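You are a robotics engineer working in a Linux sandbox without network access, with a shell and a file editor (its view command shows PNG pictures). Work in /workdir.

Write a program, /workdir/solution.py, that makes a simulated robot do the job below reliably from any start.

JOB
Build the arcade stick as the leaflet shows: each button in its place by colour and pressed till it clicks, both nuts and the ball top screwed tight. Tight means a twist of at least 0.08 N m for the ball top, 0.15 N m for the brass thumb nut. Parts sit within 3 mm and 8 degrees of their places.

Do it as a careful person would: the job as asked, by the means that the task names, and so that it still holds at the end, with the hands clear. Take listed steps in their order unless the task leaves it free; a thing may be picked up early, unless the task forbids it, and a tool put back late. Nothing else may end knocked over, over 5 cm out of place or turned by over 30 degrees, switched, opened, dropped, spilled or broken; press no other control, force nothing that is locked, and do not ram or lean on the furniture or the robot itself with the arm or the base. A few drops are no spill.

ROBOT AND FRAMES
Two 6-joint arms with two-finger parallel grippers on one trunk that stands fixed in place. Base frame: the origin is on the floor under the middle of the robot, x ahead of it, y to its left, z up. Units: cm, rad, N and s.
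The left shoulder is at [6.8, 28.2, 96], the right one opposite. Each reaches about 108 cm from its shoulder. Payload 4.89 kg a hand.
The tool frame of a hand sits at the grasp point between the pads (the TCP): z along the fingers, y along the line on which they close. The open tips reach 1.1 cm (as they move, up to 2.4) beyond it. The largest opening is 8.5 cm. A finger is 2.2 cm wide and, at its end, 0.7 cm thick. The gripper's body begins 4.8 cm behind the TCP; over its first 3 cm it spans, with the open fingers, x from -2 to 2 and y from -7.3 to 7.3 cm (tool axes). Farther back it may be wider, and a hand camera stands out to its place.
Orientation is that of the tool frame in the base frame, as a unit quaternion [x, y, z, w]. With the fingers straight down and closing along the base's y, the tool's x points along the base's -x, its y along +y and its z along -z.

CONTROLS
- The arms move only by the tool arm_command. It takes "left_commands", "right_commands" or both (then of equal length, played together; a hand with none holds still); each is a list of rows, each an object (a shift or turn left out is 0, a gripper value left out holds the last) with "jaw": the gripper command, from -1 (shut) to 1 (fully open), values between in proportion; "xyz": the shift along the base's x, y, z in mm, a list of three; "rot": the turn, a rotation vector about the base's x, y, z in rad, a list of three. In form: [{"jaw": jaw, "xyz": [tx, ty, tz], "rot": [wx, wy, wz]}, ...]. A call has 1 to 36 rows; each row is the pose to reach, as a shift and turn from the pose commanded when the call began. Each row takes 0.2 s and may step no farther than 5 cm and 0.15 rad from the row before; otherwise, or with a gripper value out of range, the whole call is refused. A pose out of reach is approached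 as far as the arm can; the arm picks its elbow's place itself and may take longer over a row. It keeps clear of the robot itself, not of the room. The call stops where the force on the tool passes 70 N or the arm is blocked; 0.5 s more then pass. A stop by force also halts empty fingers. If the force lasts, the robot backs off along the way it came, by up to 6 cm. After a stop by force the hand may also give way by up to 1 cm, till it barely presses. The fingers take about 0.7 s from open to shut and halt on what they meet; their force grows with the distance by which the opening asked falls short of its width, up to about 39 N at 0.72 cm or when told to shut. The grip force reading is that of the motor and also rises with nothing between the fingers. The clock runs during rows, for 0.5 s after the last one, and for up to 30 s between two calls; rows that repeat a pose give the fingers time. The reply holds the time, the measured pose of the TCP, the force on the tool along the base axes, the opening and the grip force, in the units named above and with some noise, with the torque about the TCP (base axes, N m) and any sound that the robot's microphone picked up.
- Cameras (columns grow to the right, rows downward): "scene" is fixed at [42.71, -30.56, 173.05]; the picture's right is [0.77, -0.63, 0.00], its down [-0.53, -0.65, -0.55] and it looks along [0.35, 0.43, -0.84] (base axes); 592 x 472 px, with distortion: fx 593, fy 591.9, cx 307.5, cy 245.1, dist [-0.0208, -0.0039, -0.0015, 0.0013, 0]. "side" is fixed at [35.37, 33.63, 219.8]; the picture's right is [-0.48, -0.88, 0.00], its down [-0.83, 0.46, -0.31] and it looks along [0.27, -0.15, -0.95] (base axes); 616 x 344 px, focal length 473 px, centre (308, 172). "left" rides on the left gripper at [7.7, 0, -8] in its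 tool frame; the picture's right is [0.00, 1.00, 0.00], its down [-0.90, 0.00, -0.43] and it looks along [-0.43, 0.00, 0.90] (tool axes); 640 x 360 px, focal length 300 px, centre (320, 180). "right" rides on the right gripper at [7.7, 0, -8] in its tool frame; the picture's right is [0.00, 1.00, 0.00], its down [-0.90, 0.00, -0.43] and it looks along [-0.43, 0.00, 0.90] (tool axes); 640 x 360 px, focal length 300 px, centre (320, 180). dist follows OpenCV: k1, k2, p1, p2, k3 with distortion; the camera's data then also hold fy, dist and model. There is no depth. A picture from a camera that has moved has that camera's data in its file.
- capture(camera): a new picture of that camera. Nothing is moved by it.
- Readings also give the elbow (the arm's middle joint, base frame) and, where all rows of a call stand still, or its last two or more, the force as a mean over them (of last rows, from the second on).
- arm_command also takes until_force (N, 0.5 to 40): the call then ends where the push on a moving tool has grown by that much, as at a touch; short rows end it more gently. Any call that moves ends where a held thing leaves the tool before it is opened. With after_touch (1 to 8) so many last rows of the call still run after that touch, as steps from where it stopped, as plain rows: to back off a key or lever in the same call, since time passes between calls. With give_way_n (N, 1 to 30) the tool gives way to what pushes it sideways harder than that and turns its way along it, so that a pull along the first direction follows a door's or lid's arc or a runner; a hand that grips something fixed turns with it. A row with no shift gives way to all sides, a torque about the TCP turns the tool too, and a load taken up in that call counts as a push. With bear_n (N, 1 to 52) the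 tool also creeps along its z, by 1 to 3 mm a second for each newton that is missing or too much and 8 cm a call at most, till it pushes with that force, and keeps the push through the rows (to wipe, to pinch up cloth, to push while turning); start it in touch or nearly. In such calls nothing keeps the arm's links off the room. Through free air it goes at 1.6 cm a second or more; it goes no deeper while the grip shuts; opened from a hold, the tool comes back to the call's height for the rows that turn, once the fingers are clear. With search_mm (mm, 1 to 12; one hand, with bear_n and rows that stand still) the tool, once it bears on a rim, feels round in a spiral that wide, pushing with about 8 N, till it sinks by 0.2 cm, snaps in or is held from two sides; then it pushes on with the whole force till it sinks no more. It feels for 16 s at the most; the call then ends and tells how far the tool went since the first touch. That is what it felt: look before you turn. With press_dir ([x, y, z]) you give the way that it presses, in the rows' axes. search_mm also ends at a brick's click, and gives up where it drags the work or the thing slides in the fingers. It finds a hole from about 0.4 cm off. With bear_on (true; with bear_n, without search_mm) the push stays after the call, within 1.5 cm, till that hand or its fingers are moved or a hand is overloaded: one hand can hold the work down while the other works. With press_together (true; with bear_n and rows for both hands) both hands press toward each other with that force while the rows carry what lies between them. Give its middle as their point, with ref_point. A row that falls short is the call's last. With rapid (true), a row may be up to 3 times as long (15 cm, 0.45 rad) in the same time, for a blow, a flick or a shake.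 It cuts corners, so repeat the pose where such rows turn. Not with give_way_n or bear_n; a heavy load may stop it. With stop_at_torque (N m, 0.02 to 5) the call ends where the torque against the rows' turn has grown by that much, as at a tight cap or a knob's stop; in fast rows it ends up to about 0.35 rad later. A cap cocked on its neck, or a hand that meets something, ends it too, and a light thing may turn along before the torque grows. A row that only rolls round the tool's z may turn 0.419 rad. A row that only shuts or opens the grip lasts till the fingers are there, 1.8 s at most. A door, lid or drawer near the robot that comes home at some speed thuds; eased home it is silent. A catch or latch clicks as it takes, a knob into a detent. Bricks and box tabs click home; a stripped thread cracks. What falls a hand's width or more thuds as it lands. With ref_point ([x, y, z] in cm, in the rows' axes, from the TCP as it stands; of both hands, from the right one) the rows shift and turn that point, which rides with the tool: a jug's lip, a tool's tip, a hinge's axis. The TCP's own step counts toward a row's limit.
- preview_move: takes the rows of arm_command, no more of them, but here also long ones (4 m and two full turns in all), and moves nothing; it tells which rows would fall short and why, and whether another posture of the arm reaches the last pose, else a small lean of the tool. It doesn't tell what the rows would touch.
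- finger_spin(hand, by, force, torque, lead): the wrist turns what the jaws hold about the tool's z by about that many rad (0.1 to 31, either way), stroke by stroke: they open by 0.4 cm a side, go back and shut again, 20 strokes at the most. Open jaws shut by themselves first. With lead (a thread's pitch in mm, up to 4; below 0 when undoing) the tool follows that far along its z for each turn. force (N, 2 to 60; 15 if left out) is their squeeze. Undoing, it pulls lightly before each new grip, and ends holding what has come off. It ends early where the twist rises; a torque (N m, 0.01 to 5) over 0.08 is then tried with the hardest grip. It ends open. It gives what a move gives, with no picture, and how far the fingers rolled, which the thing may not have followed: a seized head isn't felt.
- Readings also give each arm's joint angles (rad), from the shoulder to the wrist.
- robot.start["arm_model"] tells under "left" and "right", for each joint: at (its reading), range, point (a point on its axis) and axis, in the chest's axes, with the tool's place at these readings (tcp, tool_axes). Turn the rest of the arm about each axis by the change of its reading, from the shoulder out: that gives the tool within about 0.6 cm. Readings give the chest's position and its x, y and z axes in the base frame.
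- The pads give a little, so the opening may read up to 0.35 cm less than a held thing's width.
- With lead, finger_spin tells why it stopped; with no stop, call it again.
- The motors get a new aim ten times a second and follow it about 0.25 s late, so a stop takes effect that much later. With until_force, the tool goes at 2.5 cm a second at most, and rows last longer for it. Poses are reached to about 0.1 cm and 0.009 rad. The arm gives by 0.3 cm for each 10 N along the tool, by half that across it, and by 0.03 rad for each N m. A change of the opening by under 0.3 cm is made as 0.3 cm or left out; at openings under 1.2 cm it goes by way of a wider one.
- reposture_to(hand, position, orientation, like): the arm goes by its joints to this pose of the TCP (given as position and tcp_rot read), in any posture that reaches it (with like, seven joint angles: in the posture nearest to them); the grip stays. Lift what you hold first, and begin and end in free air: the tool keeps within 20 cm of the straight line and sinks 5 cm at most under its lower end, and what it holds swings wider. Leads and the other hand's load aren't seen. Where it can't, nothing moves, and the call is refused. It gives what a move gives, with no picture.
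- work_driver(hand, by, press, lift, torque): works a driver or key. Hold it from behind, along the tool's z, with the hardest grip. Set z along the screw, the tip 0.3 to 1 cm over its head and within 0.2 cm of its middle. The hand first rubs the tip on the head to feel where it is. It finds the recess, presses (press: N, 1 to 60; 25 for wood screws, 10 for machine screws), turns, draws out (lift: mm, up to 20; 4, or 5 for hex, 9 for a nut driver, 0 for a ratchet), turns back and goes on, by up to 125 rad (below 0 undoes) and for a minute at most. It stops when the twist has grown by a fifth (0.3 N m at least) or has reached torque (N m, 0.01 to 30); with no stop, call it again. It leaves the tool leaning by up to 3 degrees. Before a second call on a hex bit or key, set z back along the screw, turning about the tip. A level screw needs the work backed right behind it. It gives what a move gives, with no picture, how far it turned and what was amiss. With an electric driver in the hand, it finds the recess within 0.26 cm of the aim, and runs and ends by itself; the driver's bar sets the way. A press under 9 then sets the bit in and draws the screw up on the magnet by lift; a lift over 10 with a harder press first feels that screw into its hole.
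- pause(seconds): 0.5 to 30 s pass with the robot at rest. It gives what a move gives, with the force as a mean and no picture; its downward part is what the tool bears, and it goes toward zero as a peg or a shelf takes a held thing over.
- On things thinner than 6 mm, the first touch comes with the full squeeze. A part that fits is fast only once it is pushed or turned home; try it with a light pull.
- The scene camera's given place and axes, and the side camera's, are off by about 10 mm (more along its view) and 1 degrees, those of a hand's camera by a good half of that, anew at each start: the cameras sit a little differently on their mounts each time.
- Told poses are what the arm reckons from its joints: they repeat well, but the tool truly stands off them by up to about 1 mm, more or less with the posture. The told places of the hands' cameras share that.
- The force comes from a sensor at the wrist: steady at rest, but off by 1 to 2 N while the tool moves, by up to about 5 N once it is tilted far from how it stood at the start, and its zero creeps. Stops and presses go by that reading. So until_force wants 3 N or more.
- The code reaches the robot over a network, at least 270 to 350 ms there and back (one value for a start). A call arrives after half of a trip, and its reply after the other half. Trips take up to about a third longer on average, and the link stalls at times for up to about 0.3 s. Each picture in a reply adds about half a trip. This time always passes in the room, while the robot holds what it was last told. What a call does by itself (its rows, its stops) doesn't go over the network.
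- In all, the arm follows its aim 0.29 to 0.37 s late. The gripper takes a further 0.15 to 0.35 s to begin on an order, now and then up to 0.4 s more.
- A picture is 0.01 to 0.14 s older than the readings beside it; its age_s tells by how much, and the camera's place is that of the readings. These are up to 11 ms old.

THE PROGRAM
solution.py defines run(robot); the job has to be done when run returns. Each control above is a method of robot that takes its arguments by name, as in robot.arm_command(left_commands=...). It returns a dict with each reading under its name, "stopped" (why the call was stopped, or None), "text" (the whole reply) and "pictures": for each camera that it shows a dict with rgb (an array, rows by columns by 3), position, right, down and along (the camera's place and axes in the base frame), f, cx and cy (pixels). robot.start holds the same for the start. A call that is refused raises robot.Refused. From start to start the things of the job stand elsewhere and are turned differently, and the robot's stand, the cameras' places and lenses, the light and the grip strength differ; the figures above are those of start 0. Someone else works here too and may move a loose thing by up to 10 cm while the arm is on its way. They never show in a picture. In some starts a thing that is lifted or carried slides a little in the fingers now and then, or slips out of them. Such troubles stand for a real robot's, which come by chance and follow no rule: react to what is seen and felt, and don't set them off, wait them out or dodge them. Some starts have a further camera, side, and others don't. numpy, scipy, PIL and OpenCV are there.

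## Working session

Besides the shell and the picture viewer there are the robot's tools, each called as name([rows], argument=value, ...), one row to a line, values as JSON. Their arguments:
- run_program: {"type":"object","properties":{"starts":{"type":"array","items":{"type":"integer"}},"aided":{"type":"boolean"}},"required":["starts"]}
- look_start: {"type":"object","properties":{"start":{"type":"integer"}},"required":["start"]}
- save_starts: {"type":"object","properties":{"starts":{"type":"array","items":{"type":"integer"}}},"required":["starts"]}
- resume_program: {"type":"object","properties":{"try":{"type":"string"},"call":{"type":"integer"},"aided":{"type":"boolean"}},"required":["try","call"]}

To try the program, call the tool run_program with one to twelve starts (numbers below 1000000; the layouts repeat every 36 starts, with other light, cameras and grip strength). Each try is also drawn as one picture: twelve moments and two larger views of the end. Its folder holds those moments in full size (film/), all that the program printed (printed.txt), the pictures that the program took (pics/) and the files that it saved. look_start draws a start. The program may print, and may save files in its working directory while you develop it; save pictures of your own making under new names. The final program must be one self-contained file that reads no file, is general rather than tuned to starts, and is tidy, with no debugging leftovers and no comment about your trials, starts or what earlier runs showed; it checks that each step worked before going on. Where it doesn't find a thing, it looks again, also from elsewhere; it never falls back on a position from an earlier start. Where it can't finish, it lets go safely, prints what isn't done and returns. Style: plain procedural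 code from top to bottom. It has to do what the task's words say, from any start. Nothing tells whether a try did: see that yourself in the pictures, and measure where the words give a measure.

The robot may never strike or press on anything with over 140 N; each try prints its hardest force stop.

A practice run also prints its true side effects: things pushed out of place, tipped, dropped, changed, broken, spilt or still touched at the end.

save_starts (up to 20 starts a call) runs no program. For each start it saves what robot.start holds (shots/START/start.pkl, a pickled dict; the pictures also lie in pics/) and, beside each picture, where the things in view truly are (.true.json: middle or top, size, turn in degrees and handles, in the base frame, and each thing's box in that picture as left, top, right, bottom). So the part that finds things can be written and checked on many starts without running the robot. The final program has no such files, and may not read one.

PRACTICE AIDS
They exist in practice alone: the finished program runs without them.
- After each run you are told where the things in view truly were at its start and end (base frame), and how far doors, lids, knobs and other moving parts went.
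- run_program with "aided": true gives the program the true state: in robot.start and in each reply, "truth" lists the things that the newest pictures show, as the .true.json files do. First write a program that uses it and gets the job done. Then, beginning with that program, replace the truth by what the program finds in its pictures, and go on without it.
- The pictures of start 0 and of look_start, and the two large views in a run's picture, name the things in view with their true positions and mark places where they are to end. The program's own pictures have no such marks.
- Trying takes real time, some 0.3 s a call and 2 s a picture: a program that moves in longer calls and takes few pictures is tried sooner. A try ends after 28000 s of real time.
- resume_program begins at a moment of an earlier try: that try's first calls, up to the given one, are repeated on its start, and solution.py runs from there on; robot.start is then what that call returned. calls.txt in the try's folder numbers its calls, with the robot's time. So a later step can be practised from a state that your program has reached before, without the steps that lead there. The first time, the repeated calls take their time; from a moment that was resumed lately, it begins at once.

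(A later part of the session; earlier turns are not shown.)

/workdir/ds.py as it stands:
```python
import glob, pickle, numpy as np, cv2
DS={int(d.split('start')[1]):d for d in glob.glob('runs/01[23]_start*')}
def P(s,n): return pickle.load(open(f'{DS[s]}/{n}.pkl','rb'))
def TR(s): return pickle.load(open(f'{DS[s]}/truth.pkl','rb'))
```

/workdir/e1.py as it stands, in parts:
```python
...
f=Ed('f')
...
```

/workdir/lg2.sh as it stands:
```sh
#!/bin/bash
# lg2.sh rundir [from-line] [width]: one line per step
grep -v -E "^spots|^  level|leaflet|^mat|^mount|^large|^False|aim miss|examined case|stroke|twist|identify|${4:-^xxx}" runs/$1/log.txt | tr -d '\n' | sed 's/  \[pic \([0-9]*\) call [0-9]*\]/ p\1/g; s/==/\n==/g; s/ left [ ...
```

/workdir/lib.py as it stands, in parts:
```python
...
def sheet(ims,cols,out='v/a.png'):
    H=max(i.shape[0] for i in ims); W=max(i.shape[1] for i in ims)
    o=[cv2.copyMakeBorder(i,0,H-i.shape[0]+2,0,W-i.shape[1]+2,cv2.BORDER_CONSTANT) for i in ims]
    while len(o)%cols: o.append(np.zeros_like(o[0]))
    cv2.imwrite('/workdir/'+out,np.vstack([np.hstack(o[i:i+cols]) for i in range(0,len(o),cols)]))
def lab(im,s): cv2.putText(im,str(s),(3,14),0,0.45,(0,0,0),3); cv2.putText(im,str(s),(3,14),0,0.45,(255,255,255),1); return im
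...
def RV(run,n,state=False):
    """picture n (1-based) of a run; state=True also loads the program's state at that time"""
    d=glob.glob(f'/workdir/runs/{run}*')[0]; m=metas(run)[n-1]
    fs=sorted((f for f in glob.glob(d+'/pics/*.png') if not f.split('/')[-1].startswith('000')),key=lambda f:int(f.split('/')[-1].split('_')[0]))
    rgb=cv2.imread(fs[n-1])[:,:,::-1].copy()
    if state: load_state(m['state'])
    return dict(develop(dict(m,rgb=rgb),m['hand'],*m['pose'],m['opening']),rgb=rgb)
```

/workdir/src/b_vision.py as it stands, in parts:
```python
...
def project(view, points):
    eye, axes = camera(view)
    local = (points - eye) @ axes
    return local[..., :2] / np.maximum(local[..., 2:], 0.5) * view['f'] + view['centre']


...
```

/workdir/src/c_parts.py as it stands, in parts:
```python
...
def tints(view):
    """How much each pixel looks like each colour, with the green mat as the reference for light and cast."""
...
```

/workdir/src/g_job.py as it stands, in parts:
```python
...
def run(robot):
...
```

```bash
cd /workdir && for s in 20 23; do echo "#### $s"; ./lg2.sh 024_start$s 6 1100 | grep -E "nut|sleeve|washer|2.7, 5.5"; done; echo "#### 30";  ./lg2.sh 024_start30 6 1100 | grep -E "sleeve|washer"; echo "#### 31";  ./lg2.sh 024_start31 6 1100 | grep -E "white"; grep -h "  !" runs/024*/log.txt | head -20
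```

```text
#### 20
== the yellow nut at (-13.1, -7.0) try 0 call 102 t 254.70 real 361 p43 p44inspected yellow [94.6 -0.75 77.1 ] (button [94.39 -0.45 77.16] 0 1.21 0.06) p45 p46inspected yellow [63.85 7. 77.1 ] (nut [63.64 6.9 76.71] 0 1.28 0.00)take left nut lean [0.08 0. 0. ] cost 0.10 roll 5.53 p47 hover [ 0.04 -0.02 0.01] 0.69 0.73 width 2.35 landing [-0.01 0.01 -0.02]DROP nut 0.84 [75.54 26.5 86.03]TROUBLE the nut has left the hand
== the yellow nut at (-13.1, -7.0) try 1 call 121 t 311.90 real 431 p48 p49examined panel [86.48 19.91 81.31] -89.80 0.87 p50 p51 seen [-0.01 -0.03 0.36] 0.09 0.00 p52 p53inspected yellow [77.39 29.58 77.1 ] (nut [73.74 26.18 76.68] 65 1.04 0.01)rearrange nut 65 [68.6 47. 76.7]take left nut lean [11.26 54. 0. ] cost 6.73 roll 30.06 p54 hover [ 0.02 0. -0. ] 0.77 0.01 width 2.29 landing [-0.01 0. -0. ] p55 in hand [ 0.01 -0.01 0.01] [-0.03 0.07 -0.04] 0.65 set down -0.03 p56 p57inspected yellow [68.67 47. 76.67] (nut [68.73 46.94 76.75] 0 1.16 0.05)take left nut lean [0.08 0. 0. ] cost 0.09 roll -4.53 p58 hover [-0.05 -0.01 -0. ] 0.72 0.80 width 2.29 landing [ 0.05 0.05 -0.07] p59 in hand [0.02 0. 0.02] [0.01 0.22 0. ] 0.69 base [-0.01 0.02 -0. ] -0.02 0.88 short -0.04 [-0.01 -0.03 -0.04] screw 6 6 p60 p61 seen [ 0. -0.01 -0.06] 0.76 0.78
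== the yellow nut at (13.1, 7.0) try 0 call 190 t 528.60 real 937 p62 p63inspected yellow [89.1 -9.5 77.1] (button [88.8 -9.32 77.14] 0 1.25 0.03) p64 p65 hole contrast 0.02 [-0.18 0.93 -0.31]inspected yellow [70.6 13.25 78.1 ] (nut [70.25 13.41 77.71] 0 1.22 0.01)take left nut lean [ 24.06 -24. 0. ] cost 2.35 roll 88.88 p66 hover [0.01 0.07 0. ] 0.74 0.30 width 2.31 landing [0.02 0.05 0.04] p67 in hand [ 0.02 -0. 0.02] [ 0.02 0.69 -0.01] 0.58 base [-0.07 -0.01 -0. ] -0.06 0.80 short -0.05 [-0.02 -0.07 -0.05] screw 3 4 p68 p69 seen [-0. -0.05 -0.07] 0.72 0.72
== the white small button at (2.7, 5.5) try 0 call 265 t 773.80 real 1508 p70 p71inspected white [87.1 -0.75 77.8 ] (small button [86.94 -0.55 77.16] 0 0.94 0.06)take left small button lean [ 5.95 -6. 0. ] cost 0.81 roll -24.10 p72 hover [ 0. -0.03 -0. ] 0.46 0.37 width 2.73 landing [0.01 0.02 0.03]DROP small button 0.45 [86.81 -0.46 86.78]TROUBLE the small button has left the hand
== the white small button at (2.7, 5.5) try 1 call 276 t 802.40 real 1547 p73 p74examined panel [86.46 19.93 81.28] -89.97 0.88 p75 p76 seen [0.07 0.02 0.13] 0.18 0.33 p77 p78inspected white [90.82 13.32 82.81] None p79 p80inspected white [ 94.6 -14. 77.8] (small button [ 94.44 -14.02 77.14] 0 1.06 0.04)take right small button lean [ 41.83 -42. 0. ] cost 4.57 roll 80.17 p81 hover [-0.01 -0.01 -0.01] 0.61 0.23 width 2.68 landing [ 0.01 -0.02 -0. ] p82 in hand [-0.01 0.01 -0. ] [-0.01 -0.3 0.01] 0.55 base [-0.11 0.12 -0. ] -0.09 0.78 short -0.10 [-0.01 -0.04 -0.1 ] press 25 touch 0.11 [-0.02 -0.05 0.07] False press 38 touch 0.11 [-0.09 -0.06 -0.05] True
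== the black sleeve at (-7.8, -0.6) try 0 call 597 t 1639.80 real 2844 p150 p151inspected black [63.35 40.25 77.6 ] (sleeve [63.28 40.08 77.71] 0 1.14 0.01)take left sleeve lean [0.11 0. 0. ] cost 0.02 roll -5.22 p152 hover [ 0.01 -0.02 0. ] 0.76 0.71 width 1.23 landing [ 0. -0.02 -0.02]DROP sleeve 0.74 [76.19 33.07 89.81]TROUBLE the sleeve has left the hand
== the black sleeve at (-7.8, -0.6) try 1 call 608 t 1665.20 real 2871 p153 p154examined panel [86.51 19.93 81.28] -89.91 0.85 p155 p156 seen [-0.01 0.02 -0.03] 0.09 0.35 p157 p158inspected black [82.29 29.67 82.78] None p159 p160inspected black [75.53 29.29 76.21] (sleeve [75.55 29.33 76.2 ] 90 1.03 0.00)TROUBLE the sleeve can not be reached
== the black sleeve at (-7.8, -0.6) try 2 call 626 t 1703.20 real 2905 p161 p162examined panel [86.54 19.94 81.29] -89.97 0.82 p163 p164 seen [0.01 0.02 0.38] 0.08 0.40 p165 p166inspected black [75.55 29.33 76.2 ] (sleeve [75.48 29.3 76.22] 91 0.78 0.01) p167 p168inspected black [62.55 26.83 77.6 ] None p169 p170 p171 p172 p173 p174 p175 p176 p177 p178 p179 p180 p181 p182 p183inspected black [76.1 29.75 77.6 ] (sleeve [75.53 29.28 76.2 ] 91 0.90 0.02)TROUBLE the sleeve can not be reached
== the black sleeve at (-7.8, -0.6) try 3 call 679 t 1833.70 real 3024 p184 p185examined panel [86.51 19.93 81.28] -89.91 0.85 p186 p187 seen [-0.03 0.03 0.4 ] 0.06 0.43 p188 p189inspected black [75.53 29.28 76.2 ] (sleeve [75.54 29.3 76.2 ] 89 0.87 0.03)TROUBLE the sleeve can not be reached
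== the black sleeve at (-7.8, -0.6) try 4 call 693 t 1862.00 real 3052 p190 p191examined panel [86.52 19.94 81.28] -89.92 0.85 p192 p193 seen [ 0.02 0. -0.04] 0.10 0.36 p194 p195inspected black [75.54 29.3 76.2 ] (sleeve [75.52 29.28 76.2 ] 90 0.84 0.00) p196 p197inspected black [82.04 36.8 77.6 ] None p198 p199inspected black [62.54 27.05 77.6 ] None p200 p201 p202 p203 p204 p205 p206 p207 p208 p209 p210 p211 p212 p213 p214 p215 p216 p217 p218 p219inspected black [80.1 5.25 77.6 ] None p220 p221inspected black [76.35 30. 77.6 ] (sleeve [75.53 29.31 76.2 ] 90 0.81 0.01)TROUBLE the sleeve can not be reached
#### 23
== the yellow nut at (-13.1, -7.0) try 0 call 103 t 240.70 real 355 p43 p44inspected yellow [66.4 -7.8 77.1] (button [66.31 -7.66 77.06] 0 1.25 0.04) p45 p46inspected yellow [76.65 2.7 77.1 ] (button [76.32 2.94 77.04] 0 1.10 0.07) p47 p48inspected yellow [52.65 6.2 78.1 ] (nut [52.89 6.55 77.68] 0 1.34 0.02)take left nut lean [0.03 0. 0. ] cost 0.15 roll 22.38 p49 hover [ 0.03 -0.01 -0. ] 0.78 0.88 width 2.37 landing [-0.02 0.05 0. ]DROP nut 0.27 [52.93 6.54 84.9 ]TROUBLE the nut has left the hand
== the yellow nut at (-13.1, -7.0) try 1 call 122 t 290.00 real 419 p50 p51examined panel [71.36 20.14 81.17] -89.80 0.92 p52 p53 seen [ 0.06 -0.01 0.44] 0.12 0.00 p54 p55inspected yellow [62.77 29.48 82.67] None p56 p57 hole contrast 0.00 [0.64 0. 0.77]inspected yellow [53.65 12.45 78.1 ] (nut [53.9 12.56 77.68] 0 1.30 0.02)take left nut lean [0.12 0. 0. ] cost 0.09 roll 0.46 p58 hover [ 0.02 -0.03 -0. ] 0.81 0.71 width 2.27 landing [-0.06 0.04 -0.01] p59 in hand [0.01 0.01 0.02] [ 0.01 0.37 -0. ] 0.70 base [ 0.03 -0.01 0. ] 0.01 0.94 short 0.01 [-0.04 -0.02 0.01] screw 6 6 p60 p61 seen [-0.06 0.02 -0.02] 0.85 0.82
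== the yellow nut at (13.1, 7.0) try 0 call 189 t 488.40 real 949 p62 p63inspected yellow [53.15 6.2 78.1 ] (nut [52.92 6.6 77.69] 0 1.35 0.01)take left nut lean [0.13 0. 0. ] cost 0.13 roll 21.99 p64 hover [-0. -0.01 -0.01] 0.75 0.88 width 2.27 landing [ 0.03 0.04 -0.06] p65 in hand [-0.01 0. -0. ] [ 0.01 0.28 -0. ] 0.64 base [-0.09 0.04 0. ] 0.11 0.90 short -0.02 [-0. -0.06 -0.02] screw 6 6 p66 p67 seen [-0.06 0.01 0.01] 0.83 0.80
== the white small button at (2.7, 5.5) try 0 call 239 t 663.30 real 1418 p68 p69inspected white [ 83.65 -15.55 77.8 ] (small button [ 83.57 -15.73 77.13] 0 1.07 0.03)take left small button lean [ 18.23 -18. 0. ] cost 1.38 roll -14.52 p70 hover [ 0.02 0.13 -0.02] 0.66 0.70 width 2.72 landing [-0.07 0. -0.02]DROP small button 0.64 [78.29 7.98 88.66]TROUBLE the small button has left the hand
== the white small button at (2.7, 5.5) try 1 call 254 t 708.50 real 1475 p71 p72examined panel [71.28 20.21 81.16] -89.75 0.92 p73 p74 seen [-0.01 -0.01 0.3 ] 0.19 0.37 p75 p76inspected white [77.57 13.6 82.67] None p77 p78inspected white [69.9 0.7 77.8] (small button [69.86 0.8 77.08] 0 1.10 0.02)take left small button lean [0.18 0. 0. ] cost 0.13 roll -56.71 p79 hover [ 0.05 0.01 -0. ] 0.58 0.73 width 2.72 landing [-0.06 -0.01 0.01] p80 in hand [-0.05 0.02 0.01] [ 0.01 -0.23 0. ] 0.49 base [ 0.03 -0. -0. ] 0.05 0.94 short -0.14 [-0.01 0.01 -0.14] press 25 touch 0.15 [-0.02 0.01 0.05] True
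== the black sleeve at (-7.8, -0.6) try 0 call 496 t 1253.10 real 2404 p125 p126inspected black [45.4 46.45 77. ] None p127 p128inspected black [58.9 15.7 77.6] (sleeve [58.73 15.57 77.67] 0 1.15 0.03)take left sleeve lean [0.06 0. 0. ] cost 0.01 roll 1.86 p129 hover [-0.01 0. 0. ] 0.79 0.61 width 1.23 landing [-0. 0.03 0.04]DROP sleeve 0.40 [58.73 15.57 88.77]TROUBLE the sleeve has left the hand
== the black sleeve at (-7.8, -0.6) try 1 call 511 t 1285.00 real 2446 p130 p131examined panel [71.32 20.19 81.17] -89.72 0.89 p132 p133 seen [-0.02 -0.04 -0.02] 0.15 0.56 p134 p135 seen [-0.02 -0.03 -0. ] 0.13 0.58
== the grey washer at (-7.8, -0.6) try 0 call 523 t 1304.50 real 2470 p136 p137inspected grey [53.9 23.45 78. ] (washer [53.92 23.58 77.91] 0 1.30 1.21)take left washer lean [0.05 0. 0. ] cost 0.37 roll 4.29 p138 hover [ 0.02 -0.01 0. ] 0.79 0.81 width 3.80 landing [ 0.06 -0.05 -0.05]DROP washer 0.40 [55.62 24.01 87.8 ]TROUBLE the washer has left the hand
== the grey washer at (-7.8, -0.6) try 1 call 534 t 1328.10 real 2508 p139 p140examined panel [71.35 20.21 81.17] -89.72 0.87 p141 p142 seen [ 0.11 -0.06 0.57] 0.08 0.40 p143 p144inspected grey [66.91 26.87 82.67] None p145 p146inspected grey [44.65 28.2 76.4 ] None p147 p148inspected grey [45.65 -1.3 76.4 ] None p149 p150inspected grey [45.4 35.45 76.4 ] None p151 p152 p153 p154 p155 p156 p157 p158 p159 p160 p161 p162 p163 p164 p165inspected grey [45.45 45.75 76.4 ] None p166 p167inspected grey [45.95 25.5 76.4 ] None p168 p169 hole contrast 0.00 [0.64 0. 0.77]inspected grey [44.45 11. 76.4 ] NoneTROUBLE no loose grey washer was found
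== the grey washer at (-7.8, -0.6) try 2 call 600 t 1466.50 real 2675 p170 p171examined panel [71.33 20.21 81.16] -89.72 0.89 p172 p173 seen [ 0.08 -0.04 0.58] 0.08 0.39 p174 p175 p176 p177 p178 p179 p180 p181 p182 p183 p184 p185 p186 p187 p188inspected grey [44.95 40. 76.4 ] None p189 p190 hole contrast 0.00 [0.64 0. 0.77]inspected grey [44.45 10.5 76.4 ] NoneTROUBLE no loose grey washer was found
== the grey washer at (-7.8, -0.6) try 3 call 646 t 1565.80 real 2796 p191 p192examined panel [71.34 20.21 81.16] -89.70 0.86 p193 p194 seen [ 0.11 -0.07 0.57] 0.08 0.39 p195 p196 p197 p198 p199 p200 p201 p202 p203 p204 p205 p206 p207 p208 p209 p210 p211 p212 p213 p214inspected grey [44.65 28.2 76.4 ] None p215 p216inspected grey [42.9 47.7 76.4] None p217 p218inspected grey [44.9 -9.8 76.4] NoneTROUBLE no loose grey washer was found
== the grey washer at (-7.8, -0.6) try 4 call 707 t 1702.50 real 2943 p219 p220examined panel [71.35 20.2 81.16] -89.72 0.88 p221 p222 seen [ 0.11 -0.06 0.58] 0.09 0.39 p223 p224 p225 p226 p227 p228 p229 p230 p231 p232 p233 p234 p235 p236 p237 p238 p239 p240 p241 p242inspected grey [45.45 45.5 76.4 ] None p243 p244inspected grey [45.45 25.5 76.4 ] None p245 p246 hole contrast 0.00 [0.64 0. 0.77]inspected grey [44.7 11.25 76.4 ] NoneTROUBLE no loose grey washer was found
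#### 30
== the black sleeve at (-7.8, -0.6) try 0 call 617 t 1578.60 real 2812 p172 p173inspected black [57.95 33.95 77.6 ] (sleeve [57.93 33.98 77.72] 0 1.20 0.01)take left sleeve lean [0.13 0. 0. ] cost 0.01 roll 0.97 p174 hover [0.04 0. 0.01] 0.82 0.71 width 1.20 landing [ 0.03 0.04 -0. ]DROP sleeve 0.52 [71.97 30.21 88.82]TROUBLE the sleeve has left the hand
== the black sleeve at (-7.8, -0.6) try 1 call 629 t 1605.70 real 2844 p175 p176examined panel [81.37 20.17 81.28] -89.60 0.91 p177 p178 seen [-0.1 -0.11 0.46] 0.21 0.46 p179 p180inspected black [76.83 28.9 82.8 ] None p181 p182 hole contrast 0.03 [0.98 0.07 0.17]inspected black [66.51 9.94 77.6 ] None p183 p184inspected black [54.26 6.94 77. ] None p185 p186inspected black [79.2 4.7 77.6] None p187 p188 hole contrast 0.00 [ 0.95 -0.32 -0.03]inspected black [67.95 14.95 77.6 ] None p189 p190 p191 p192 p193 p194 p195 p196 p197 p198 p199 p200 p201 p202 p203 p204 p205 p206 p207 p208inspected black [76.65 34.45 77.6 ] None p209 p210inspected black [63.9 22.7 78.6] None p211 p212inspected black [79.4 5.45 77.6 ] None p213 p214 hole contrast 0.11 [1. 0.07 0.03]inspected black [69.65 10.2 77.6 ] None p215 p216inspected black [56.65 8.95 77.6 ] NoneTROUBLE no loose black sleeve was found
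== the black sleeve at (-7.8, -0.6) try 2 call 722 t 1816.20 real 3052 p217 p218examined panel [81.36 20.21 81.26] -89.59 0.89 p219 p220 seen [-0.07 0. 0.44] 0.16 0.48 p221 p222inspected black [90.9 10.2 77.6] None p223 p224inspected black [70.4 32.7 77.6] (sleeve [69.4 33.24 76.24] 90 1.12 0.04)rearrange sleeve 90 [61.4 38.2 76.2]take left sleeve lean [ 42. -42. 90.] cost 17.89 roll 22.96 p225 hover [0.02 0. 0. ] 0.79 0.27 width 4.20 landing [-0.02 -0.01 -0.02] p226 in hand [ 0.03 -0. 0.01] [ 0.03 -0. -0.05] 0.74 set down 0.02 p227 p228inspected black [61.41 38.24 76.22] (sleeve [61.41 38.24 76.22] 90 1.21 0.01)rearrange sleeve 90 [61.4 43.2 77.7]take left sleeve lean [ 42.23 -48. 0. ] cost 4.99 roll -77.24 p229 hover [ 0. -0.04 0.01] 0.81 0.46 width 1.16 landing [ 0.04 -0.05 0.02] p230 in hand [0.03 0.02 0. ] [-0.08 0.03 0.09] 0.80 set down -0.03 p231 p232inspected black [61.4 43.15 77.67] (sleeve [61.35 43.2 77.75] 0 1.18 0.05)take left sleeve lean [0.12 0. 0. ] cost 0.02 roll 6.29 p233 hover [-0.01 -0.01 0.01] 0.84 0.67 width 1.16 landing [-0.02 -0.06 0.01] p234 in hand [-0.06 0.
== the grey washer at (-7.8, -0.6) try 0 call 784 t 1950.50 real 3225 p237 p238inspected grey [63.96 23.6 77.92] (washer [63.92 23.58 78.01] 0 1.26 1.31)take left washer lean [0.07 0. 0. ] cost 0.30 roll 5.74 p239 hover [ 0.01 0.02 -0. ] 0.73 0.82 width 3.79 landing [-0. -0.04 0.04]DROP washer 0.52 [73.97 26.2 86.41]TROUBLE the washer has left the hand
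== the grey washer at (-7.8, -0.6) try 1 call 795 t 1974.30 real 3256 p240 p241examined panel [81.36 20.18 81.27] -89.60 0.89 p242 p243 seen [0.02 0. 0.36] 0.07 0.46 p244 p245inspected grey [76.79 26.91 82.76] (washer [73.62 25.97 81.39] 0 1.32 0.02)take left washer lean [0.11 0. 0. ] cost 1.61 roll 5.28 p246 hover [0.03 0.04 0.01] 0.84 0.84 width 0.00 landing [-0. 0.02 0.31]TROUBLE the washer is not between the pads
== the grey washer at (-7.8, -0.6) try 2 call 813 t 2007.40 real 3300 p247 p248examined panel [81.35 20.2 81.28] -89.58 0.87 p249 p250 seen [0.01 0.01 0.39] 0.08 0.45 p251 p252inspected grey [73.62 25.97 81.39] (washer [73.65 25.48 81.4 ] 0 1.32 0.01)take left washer lean [0.07 0. 0. ] cost 1.64 roll 3.91 p253 hover [0.04 0.01 0.01] 0.85 0.83 width 0.00 landing [0.05 0.01 0.29]TROUBLE the washer is not between the pads
== the grey washer at (-7.8, -0.6) try 3 call 831 t 2041.00 real 3340 p254 p255examined panel [81.38 20.18 81.3 ] -89.61 0.89 p256 p257 seen [-0.01 0.02 0.01] 0.07 0.44 p258 p259inspected grey [73.65 25.48 81.4 ] (washer [73.66 26.58 81.41] 0 1.34 0.01)take left washer lean [0.12 0. 0. ] cost 1.62 roll -1.35 p260 hover [0.02 0.02 0. ] 0.84 0.84 width 0.00 landing [ 0.02 -0.04 0.27]TROUBLE the washer is not between the pads
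== the grey washer at (-7.8, -0.6) try 4 call 849 t 2074.30 real 3379 p261 p262examined panel [81.36 20.19 81.31] -89.58 0.89 p263 p264 seen [0.01 0.01 0.42] 0.07 0.46 p265 p266inspected grey [73.66 26.58 81.41] (washer [73.78 27.22 81.4 ] 0 1.27 0.01)take left washer lean [0.06 0. 0. ] cost 1.67 roll 1.69 p267 hover [-0. 0. 0.] 0.88 0.84 width 0.00 landing [ 0.06 -0.04 0.28]TROUBLE the washer is not between the pads
#### 31
== the white small button at (2.7, 5.5) try 0 call 237 t 673.90 real 1459 p68 p69inspected white [ 89.65 -12.5 77.8 ] (small button [ 89.55 -12.49 77.11] 0 1.03 0.01)take left small button lean [ 30.29 -30. 0. ] cost 2.24 roll -24.56 p70 hover [-0.1 -0.03 -0.02] 0.64 0.54 width 2.72 landing [-0.07 0.06 -0.01]DROP small button 0.76 [86.12 15.59 88.49]TROUBLE the small button has left the hand
== the white small button at (2.7, 5.5) try 1 call 251 t 720.40 real 1519 p71 p72examined panel [81.34 20.02 81.17] -90.18 0.89 p73 p74 seen [0.08 0. 0.11] 0.20 0.36 p75 p76inspected white [87.19 13.29 82.67] None p77 p78inspected white [79.15 1.25 77.8 ] (small button [78.92 1.34 77.07] 0 1.06 0.04)take left small button lean [0.22 0. 0. ] cost 0.52 roll 89.99 p79 hover [-0.02 -0. -0. ] 0.61 0.67 width 2.72 landing [0.01 0.08 0.01] p80 in hand [ 0. -0. 0.01] [-0.02 0.17 -0. ] 0.14 SLID? [-0. -0. 0.39] [-0.01 1.29 0. ] 0.22 base [-0.01 0.03 -0. ] 0.02 0.87 short 0.46 [-0.02 0.08 0.46] firmer 0.41 searched -0.17 [ 0.78 0.03 -0.17] press 25 touch 1.51 [-0.05 -0.07 1.45] False press 38 touch 1.51 [-0.04 -0.06 1.45] False press 52 touch 1.51 [-0.02 -0.04 1.44] False p81 p82 seen [-0.08 0.05 0.03] 0.18 0.74
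== the white small button at (6.5, 5.5) try 0 call 291 t 824.80 real 1765 p83 p84inspected white [98.15 8. 77.2 ] None p85 p86inspected white [98.15 14.75 77.2 ] None p87 p88inspected white [98.65 -6.75 77.2 ] None p89 p90inspected white [98.65 -0.5 77.2 ] None p91 p92 p93 p94 p95 p96 p97 p98 p99 p100 p101 p102 p103 p104 p105inspected white [98.4 -6.5 77.2] NoneTROUBLE no loose white small button was found
== the white small button at (6.5, 5.5) try 1 call 347 t 977.30 real 1963 p106 p107examined panel [81.35 20.02 81.18] -90.24 0.90 p108 p109 seen [ 0.01 -0.05 0.35] 0.11 0.93 press 25 touch 1.49 [-0.04 -0.07 1.44] False press 38 touch 1.49 [-0.04 -0.07 1.42] False press 52 touch 1.49 [-0.03 -0.08 1.41] False p110 p111 seen [-0.02 0.06 0.38] 0.11 0.91TROUBLE the small button is not seen down in its place
== the white small button at (6.5, 5.5) try 2 call 368 t 1022.50 real 2043 p112 p113examined panel [81.36 20.03 81.21] -90.19 0.83 p114 p115 seen [0.01 0.06 0.38] 0.11 0.91 press 25 touch 1.46 [0.07 0.05 1.39] False press 38 touch 1.46 [0.06 0.05 1.38] False press 52 touch 1.46 [0.06 0.04 1.37] False p116 p117 seen [-0.02 0.03 0.38] 0.12 0.91TROUBLE the small button is not seen down in its place
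== the white small button at (6.5, 5.5) try 3 call 388 t 1060.50 real 2115 p118 p119examined panel [81.38 20.01 81.19] -90.23 0.85 p120 p121 seen [0. 0.03 0.05] 0.11 0.88 press 25 touch 1.47 [-0.04 0.04 1.43] False press 38 touch 1.47 [-0.04 0.04 1.42] False press 52 touch 1.47 [-0.03 0.04 1.41] False p122 p123 seen [-0.03 0.05 0.41] 0.12 0.91TROUBLE the small button is not seen down in its place
== the white small button at (6.5, 5.5) try 4 call 408 t 1098.40 real 2190 p124 p125examined panel [81.39 20.02 81.19] -90.22 0.87 p126 p127 seen [-0.04 0.07 0.39] 0.12 0.91 press 25 touch 1.48 [-0.01 0.04 1.41] False press 38 touch 1.48 [-0.01 0.04 1.4 ] False press 52 touch 1.48 [0. 0.04 1.39] False p128 p129 seen [-0.03 0.06 0.41] 0.12 0.91TROUBLE the small button is not seen down in its place
```

```bash
cd /workdir && python3 - <<'EOF'
import cv2,glob,numpy as np
for s in (20,23,24,28,30,31):
    fs=sorted(glob.glob(f'runs/024_start{s}/film/*')); print(s,len(fs),[f.split('/')[-1] for f in fs[-3:]],cv2.imread(fs[-1]).shape)
EOF
ls runs/024_start28
```

```text
20 12 ['09_1355s.png', '10_1673s.png', '11_2049s.png'] (400, 640, 3)
23 12 ['09_1272s.png', '10_1569s.png', '11_1843s.png'] (400, 640, 3)
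24 12 ['09_977s.png', '10_1144s.png', '11_1319s.png'] (400, 640, 3)
28 12 ['09_815s.png', '10_907s.png', '11_1050s.png'] (400, 640, 3)
30 12 ['09_1388s.png', '10_1718s.png', '11_2111s.png'] (400, 640, 3)
31 12 ['09_871s.png', '10_1019s.png', '11_1140s.png'] (400, 640, 3)
calls.txt
film
film.png
log.txt
moves.txt
pics
printed.txt
solution.py
step14.pkl
step15.pkl
step16.pkl
step17.pkl
step18.pkl
step19.pkl
views.pkl
```

```bash
cd /workdir && cat > t1.py <<'EOF'
from lib import *
def raw(run,n,k=1):
    v=RV(run,n); return lab(cv2.resize(v['rgb'][::-1,::-1,::-1].copy(),None,fx=k,fy=k),f'{run} p{n}')
sheet([raw('024_start28',n) for n in (52,56,65,66,67,68)],2)
EOF
python3 t1.py
```

```text
(no output)
```

View /workdir/v/a.png

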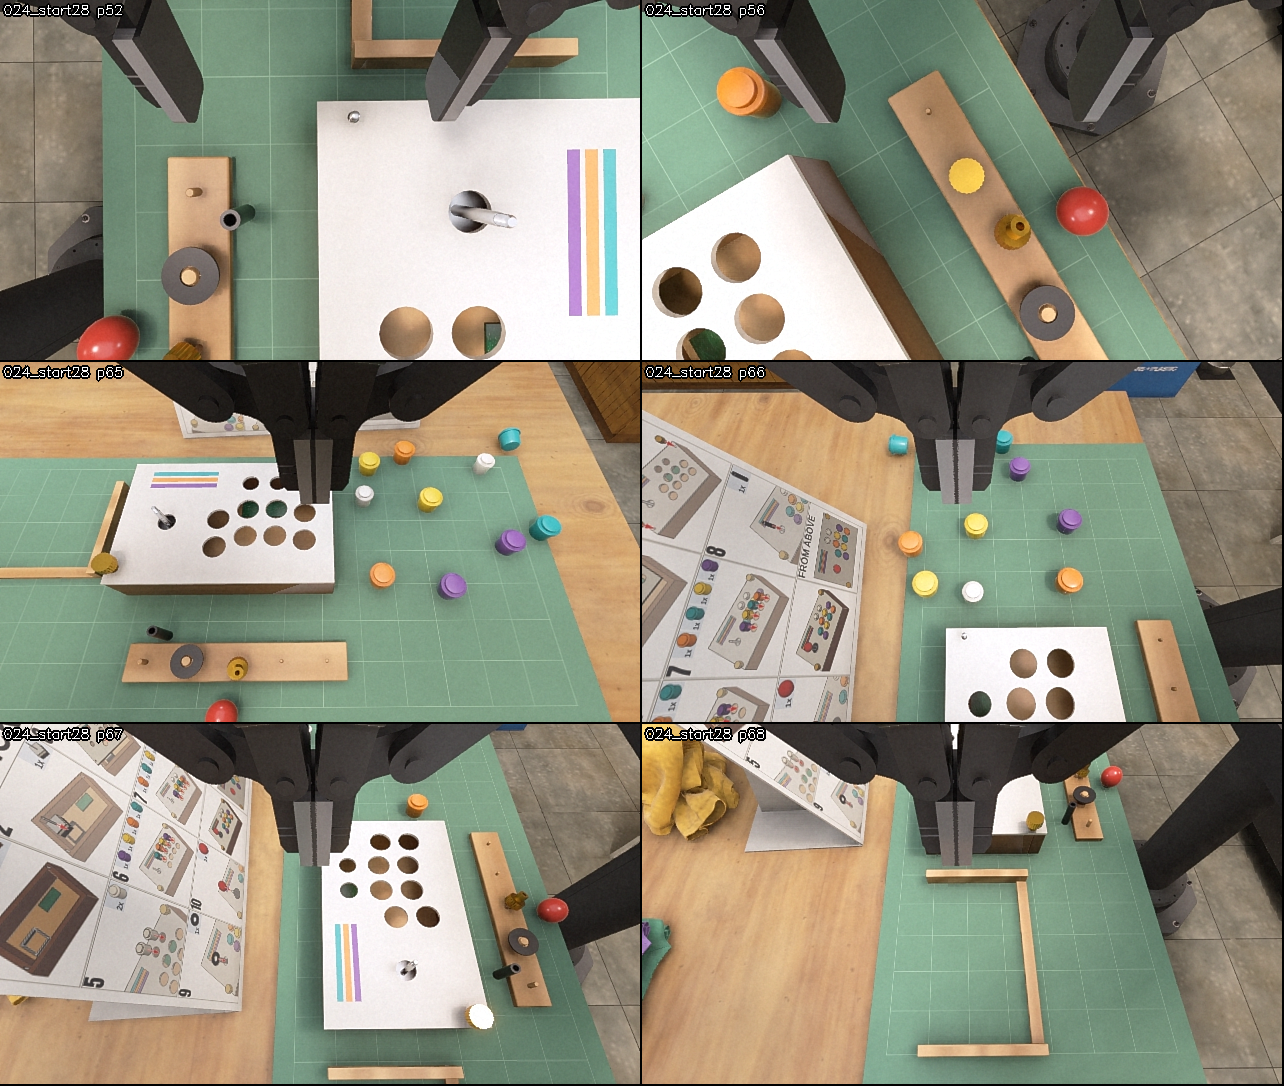

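```bash
cd /workdir && grep -E "^spots (yellow|orange)" runs/024_start28/log.txt | cut -c1-250 | head -8; cat > t1.py <<'EOF'
from lib import *
ims=[]
def show(run,n,p,w=40):
    v=RV(run,n,True); T=tints(v); c=project(v,np.array(p)).round().astype(int)
    cut=lambda a: cv2.resize(cv2.copyMakeBorder(a,w,w,w,w,0)[c[1]:c[1]+2*w,c[0]:c[0]+2*w][::-1,::-1],None,fx=2.5,fy=2.5,interpolation=cv2.INTER_NEAREST)
    ims.append(lab(cut(v['rgb'][:,:,::-1].copy()),f'{run[-2:]} {n}'))
    ims.append(cut((np.dstack([0*T['yellow'],T['yellow'],T['orange']])*255).astype(np.uint8)))
for n in (56,57,65,67): show('024_start28',n,[54,18,77.7])
for n in (62,63,81,82,132,133,134,139,140): show('024_start24',n,[62.8,5.65,76.7])
for n in (52,53,54): show('024_start20',n,[73.74,26.18,76.68])
sheet(ims,8)
EOF
python3 t1.py
```

```text
spots orange ((64.40 -0.50 0.78) (86.20 -6.50 0.67) (48.70 75.70 0.29) (54.20 13.20 0.26) (48.90 73.20 0.25) (87.40 71.50 0.22))
spots yellow ((76.70 -9.00 0.82) (83.40 -0.50 0.73) (49.70 8.50 0.66) (53.70 12.50 0.46) (85.20 -2.00 0.22))
spots orange ((64.40 -0.80 0.84) (85.90 -6.30 0.70) (48.90 75.70 0.28) (87.40 71.50 0.24) (49.20 -27.30 0.23) (48.90 73.20 0.23))
spots yellow ((76.40 -9.00 0.82) (49.70 8.50 0.72) (83.40 -0.30 0.71) (53.70 12.20 0.51))
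spots orange ((64.40 -0.50 0.83) (86.20 -6.30 0.64) (53.40 17.50 0.54) (49.90 72.50 0.33) (49.20 -27.00 0.28) (95.70 75.70 0.25))
spots yellow ((76.70 -9.00 0.82) (83.40 -0.30 0.77))
spots orange ((64.40 -0.50 0.77) (86.20 -6.50 0.65) (53.40 17.50 0.51) (52.90 67.50 0.29) (54.90 29.00 0.24) (93.20 65.50 0.23))
spots yellow ((76.70 -9.00 0.83) (83.40 -0.30 0.79))
```

View /workdir/v/a.png

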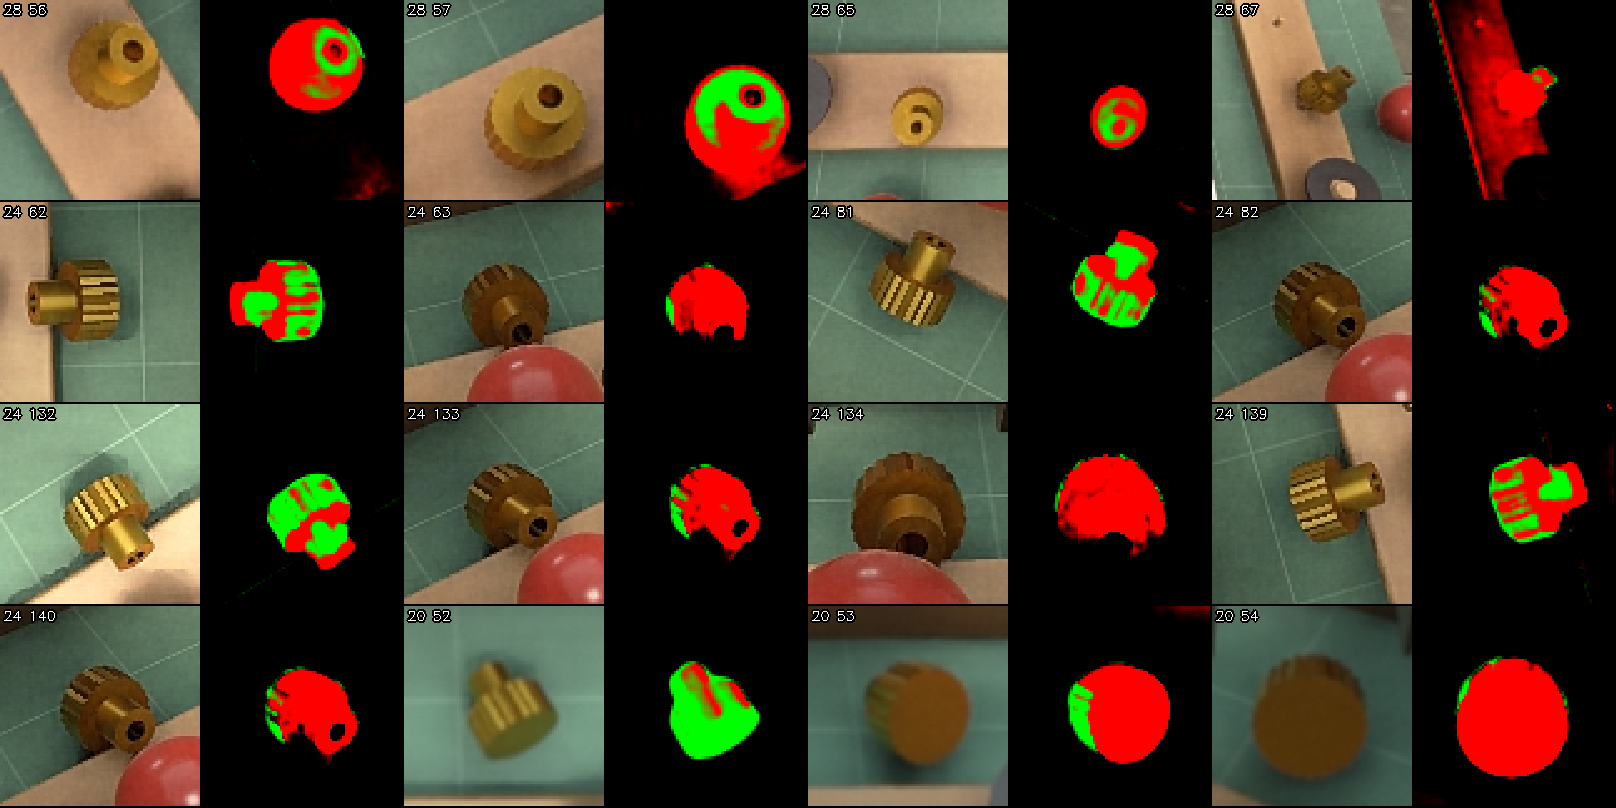

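```bash
cd /workdir && cat > t1.py <<'EOF'
from lib import *
ims=[]
def show(run,n,p,w=80,k=2):
    v=RV(run,n,True); c=project(v,np.array(p)).round().astype(int)
    cut=lambda a: cv2.resize(cv2.copyMakeBorder(a,w,w,w,w,0)[c[1]:c[1]+2*w,c[0]:c[0]+2*w][::-1,::-1],None,fx=k,fy=k,interpolation=cv2.INTER_CUBIC)
    ims.append(lab(cut(v['rgb'][:,:,::-1].copy()),f'{run[-2:]} {n}'))
for n in (159,160,165,166): show('024_start20',n,[75.5,29.3,76.2])
for n in (75,76,80,81,82,108,109,110): show('024_start31',n,[87,15.4,82])
for n in (132,133,141,142): show('024_start23',n,[70.8,27.9,82])
sheet(ims,4)
EOF
python3 t1.py; grep -n "search_mm" runs/024_start31/moves.txt | cut -c1-400;  grep -n "search_mm" -B3 -A3 runs/024_start31/moves.txt | cut -c1-250 | tail -7
```

```text
199:279 801.80 left 3 () {'bear_n': 8, 'search_mm': 4, 'press_dir': [0, 0, -1]} [87.68 17.34 84.43] miss [ 0.78  0.03 -0.07] [1.9  0.33 2.41] F (2.80 0.20 4.50) w 2.68 None (the left tool went since the first touch: [0.68, -0.04, -0.58])
196-276 779.30 left 2 () {} [86.9  17.33 85.82] miss [0.   0.02 0.02] [-0.13  0.02  0.18] F (0.20 0.40 0.80) w 2.72 None ()
197-277 782.40 left 13 () {'until_force': 4.0} [86.88 17.39 85.06] miss [-0.02  0.08  0.56] [-0.13  0.02  0.18] F (1.50 -0.10 1.40) w 2.72 stopped in row 12 (left hand): the force on the tool changed by as much as was asked; the commanded pose now li
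198-278 784.70 left 6 () {'until_force': 10.0} [86.98 17.37 85.01] miss [0.08 0.06 0.51] [-0.26 -0.2   0.11] F (1.00 3.00 9.50) w 2.72 None ()
199:279 801.80 left 3 () {'bear_n': 8, 'search_mm': 4, 'press_dir': [0, 0, -1]} [87.68 17.34 84.43] miss [ 0.78  0.03 -0.07] [1.9  0.33 2.41] F (2.80 0.20 4.50) w 2.68 None (the left tool went since the first touch: [0.68, -0.04, -0.58])
200-280 804.00 left 1 {0: 3.6} {} [87.69 17.37 84.5 ] miss [0.01 0.03 0.07] [-0.1   0.13  0.  ] F (0.90 1.30 2.20) w 3.64 None ()
201-281 805.50 left 3 () {} [87.56 17.21 87.77] miss [-0.12 -0.13 -0.16] [-0.1   0.13  0.  ] F (1.00 0.00 0.90) w 3.64 None ()
202-282 807.50 left 2 {0: 0.0} {} [86.75 17.27 87.21] miss [-0.07 -0.06 -0.16] [ 0.17  0.44 -0.06] F (0.90 -0.10 0.40) w 0.00 None ()
```

View /workdir/v/a.png

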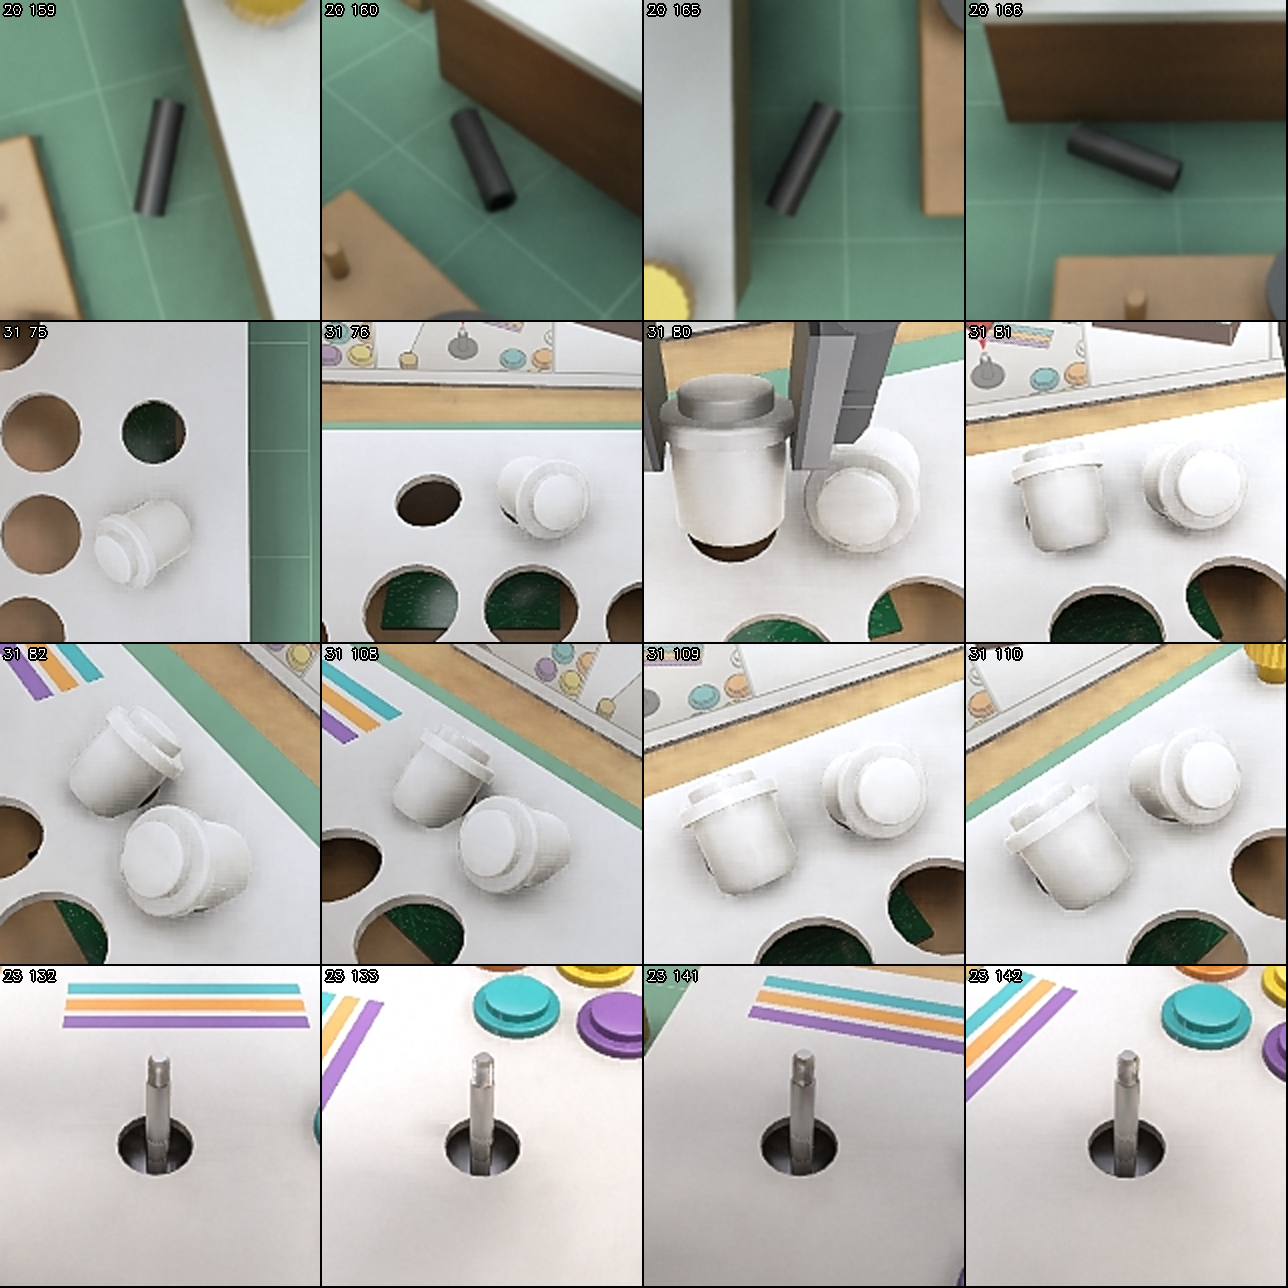

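```bash
cd /workdir && python3 - <<'EOF'
import glob,re
for d in sorted(glob.glob('runs/0[12]*')):
    try: L=open(d+'/moves.txt').read().split('\n')
    except: continue
    if d.startswith(('runs/024','runs/02[012]')): continue
    for i,l in enumerate(L):
        if 'left the tool' in l or 'no longer' in l or 'slipped' in l or 'leaves' in l or ('stopped' in l and 'force on the tool changed' not in l and 'torque' not in l and 'twist' not in l):
            j=i
            while j>0 and '{0: 0}' not in L[j]: j-=1
            g=lambda s:(float(s.split()[1]),re.search(r'\} (\[[^\]]*\]) miss',s).group(1),re.search(r' w (\S+)',s).group(1))
            print(d[5:],g(L[j]),'->',g(l),i-j,l[l.find('stopped'):][:70])
EOF
```

```text
017_start36 (4.3, '[ 76.99 -13.95 107.91]', '0.00') -> (312.5, '[78.9 33.1 84.9]', '2.35') 77 stopped in row 3 (left hand): it sank and bears again, or is held from
017_start58 (4.7, '[ 77.05 -14.01 107.97]', '0.00') -> (277.8, '[83.63 -9.6  84.86]', '2.27') 70 stopped in row 3 (left hand): it sank and bears again, or is held from
018_start37 (345.9, '[85.88 -7.45 79.75]', '2.69') -> (363.0, '[81.6  18.31 83.88]', '2.69') 5 stopped in row 3 (left hand): the force on the tool passed its limit a
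018_start39 (839.0, '[73.66 23.54 80.82]', '1.17') -> (851.6, '[85.38 12.82 89.19]', '1.17') 5 stopped in row 3 (left hand): it sank and bears again, or is held from
018_start39 (839.0, '[73.66 23.54 80.82]', '1.17') -> (864.3, '[85.49 12.88 84.8 ]', '1.17') 10 stopped in row 3 (left hand): it sank and bears again, or is held from
018_start39 (893.4, '[68.91  8.49 79.73]', '3.81') -> (934.1, '[85.49 12.78 83.46]', '3.81') 10 stopped in row 3 (left hand): it sank and bears again, or is held from
018_start44 (633.6, '[ 76.25 -23.78  79.55]', '3.29') -> (647.2, '[71.63 11.17 83.72]', '3.29') 5 stopped in row 3 (left hand): it sank and bears again, or is held from
018_start44 (806.4, '[ 87.28 -18.09  79.5 ]', '3.31') -> (821.5, '[72.49 -0.86 83.71]', '3.31') 5 stopped in row 3 (left hand): it sank and bears again, or is held from
018_start44 (849.7, '[53.64  0.5  80.86]', '1.20') -> (867.1, '[76.01 17.75 84.85]', '1.15') 5 stopped in row 3 (left hand): it sank and bears again, or is held from
018_start61 (754.8, '[ 81.35 -22.06  79.38]', '3.31') -> (772.0, '[78.3   1.56 83.8 ]', '3.31') 6 stopped in row 3 (left hand): it sank and bears again, or is held from
018_start69 (1355.7, '[63.33 -2.66 81.86]', '1.20') -> (1370.5, '[80.97 17.77 84.88]', '1.20') 5 stopped in row 3 (left hand): it sank and bears again, or is held from
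019_start105 (1417.4, '[63.1  -2.57 81.79]', '1.22') -> (1422.7, '[77.73 14.3  90.84]', '0.00') 2 stopped in row 12 (left hand): the held thing left the tool; the comma
019_start73 (271.7, '[66.66  7.89 78.9 ]', '2.33') -> (275.2, '[66.78  9.01 86.01]', '0.00') 2 stopped in row 5 (left hand): the held thing left the tool; the comman
019_start73 (1290.6, '[53.68 45.99 80.81]', '1.25') -> (1306.9, '[75.68 32.84 84.81]', '1.20') 5 stopped in row 3 (left hand): it sank and bears again, or is held from
019_start77 (1324.9, '[58.95 15.7  79.76]', '3.76') -> (1339.2, '[75.75 20.06 83.53]', '3.76') 5 stopped in row 3 (left hand): it sank and bears again, or is held from
019_start93 (1210.9, '[59.93  8.51 80.8 ]', '1.26') -> (1227.9, '[70.59 12.84 84.76]', '1.26') 5 stopped in row 3 (left hand): it sank and bears again, or is held from
019_start97 (95.3, '[67.98 39.89 79.67]', '5.01') -> (100.0, '[73.24 28.82 87.47]', '0.00') 2 stopped in row 7 (left hand): the held thing left the tool; the comman
019_start99 (1224.9, '[58.95 23.5  79.89]', '3.76') -> (1239.1, '[75.8  27.6  83.48]', '3.76') 5 stopped in row 3 (left hand): it sank and bears again, or is held from
020_start3 (96.6, '[71.64 37.51 79.61]', '4.99') -> (98.7, '[71.57 37.48 87.28]', '0.64') 1 stopped in row 6 (left hand): the held thing left the tool; the comman
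021_start1 (539.6, '[78.52 23.91 81.26]', '0.91') -> (555.5, '[78.44 23.89 81.24]', '0.91') 5 stopped in row 3 (left hand): it sank and bears again, or is held from
021_start9 (293.1, '[81.19 15.95 81.27]', '5.00') -> (311.7, '[80.72 18.74 80.1 ]', '5.00') 6 stopped in row 3 (left hand): it sank and bears again, or is held from
022_start9 (205.7, '[64.74 40.49 79.13]', '5.00') -> (223.5, '[80.79 18.72 80.06]', '5.00') 6 stopped in row 3 (left hand): it sank and bears again, or is held from
023_start110 (1351.9, '[73.52 31.67 80.73]', '1.17') -> (1368.8, '[85.63 27.77 84.73]', '1.17') 5 stopped in row 3 (left hand): it sank and bears again, or is held from
023_start120 (94.7, '[50.88 40.58 79.59]', '5.00') -> (96.4, '[50.84 40.57 85.17]', '2.09') 1 stopped in row 5 (left hand): the held thing left the tool; the comman
023_start120 (777.7, '[ 67.68 -26.53  79.74]', '3.28') -> (781.0, '[ 67.68 -26.55  86.73]', '0.00') 2 stopped in row 4 (left hand): the held thing left the tool; the comman
023_start121 (456.9, '[67.61  3.51 78.88]', '2.36') -> (459.4, '[67.58  3.51 82.2 ]', '0.00') 2 stopped in row 1 (left hand): the held thing left the tool; the comman
023_start121 (526.8, '[62.12 -5.56 78.26]', '2.28') -> (528.5, '[62.11 -5.59 81.64]', '0.00') 1 stopped in row 3 (left hand): the held thing left the tool; the comman
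023_start124 (1170.0, '[ 94.11 -12.19  79.6 ]', '3.33') -> (1173.0, '[ 94.15 -12.2   86.13]', '0.00') 2 stopped in row 3 (right hand): the held thing left the tool; the comma
023_start124 (1230.1, '[ 98.38 -22.22  78.31]', '3.28') -> (1235.1, '[ 75.73 -15.25  81.89]', '0.00') 2 stopped in row 13 (right hand): the held thing left the tool; the comm
023_start127 (1125.7, '[58.7   9.88 80.88]', '1.25') -> (1140.8, '[80.83 33.39 84.87]', '1.25') 5 stopped in row 3 (left hand): it sank and bears again, or is held from
023_start140 (1378.0, '[70.23  5.62 79.06]', '3.41') -> (1381.7, '[70.67  5.59 85.63]', '0.00') 2 stopped in row 5 (left hand): the held thing left the tool; the comman
023_start140 (1520.5, '[80.42  4.03 84.48]', '3.45') -> (1522.1, '[80.36  4.12 88.21]', '2.08') 1 stopped in row 3 (left hand): the held thing left the tool; the comman
```

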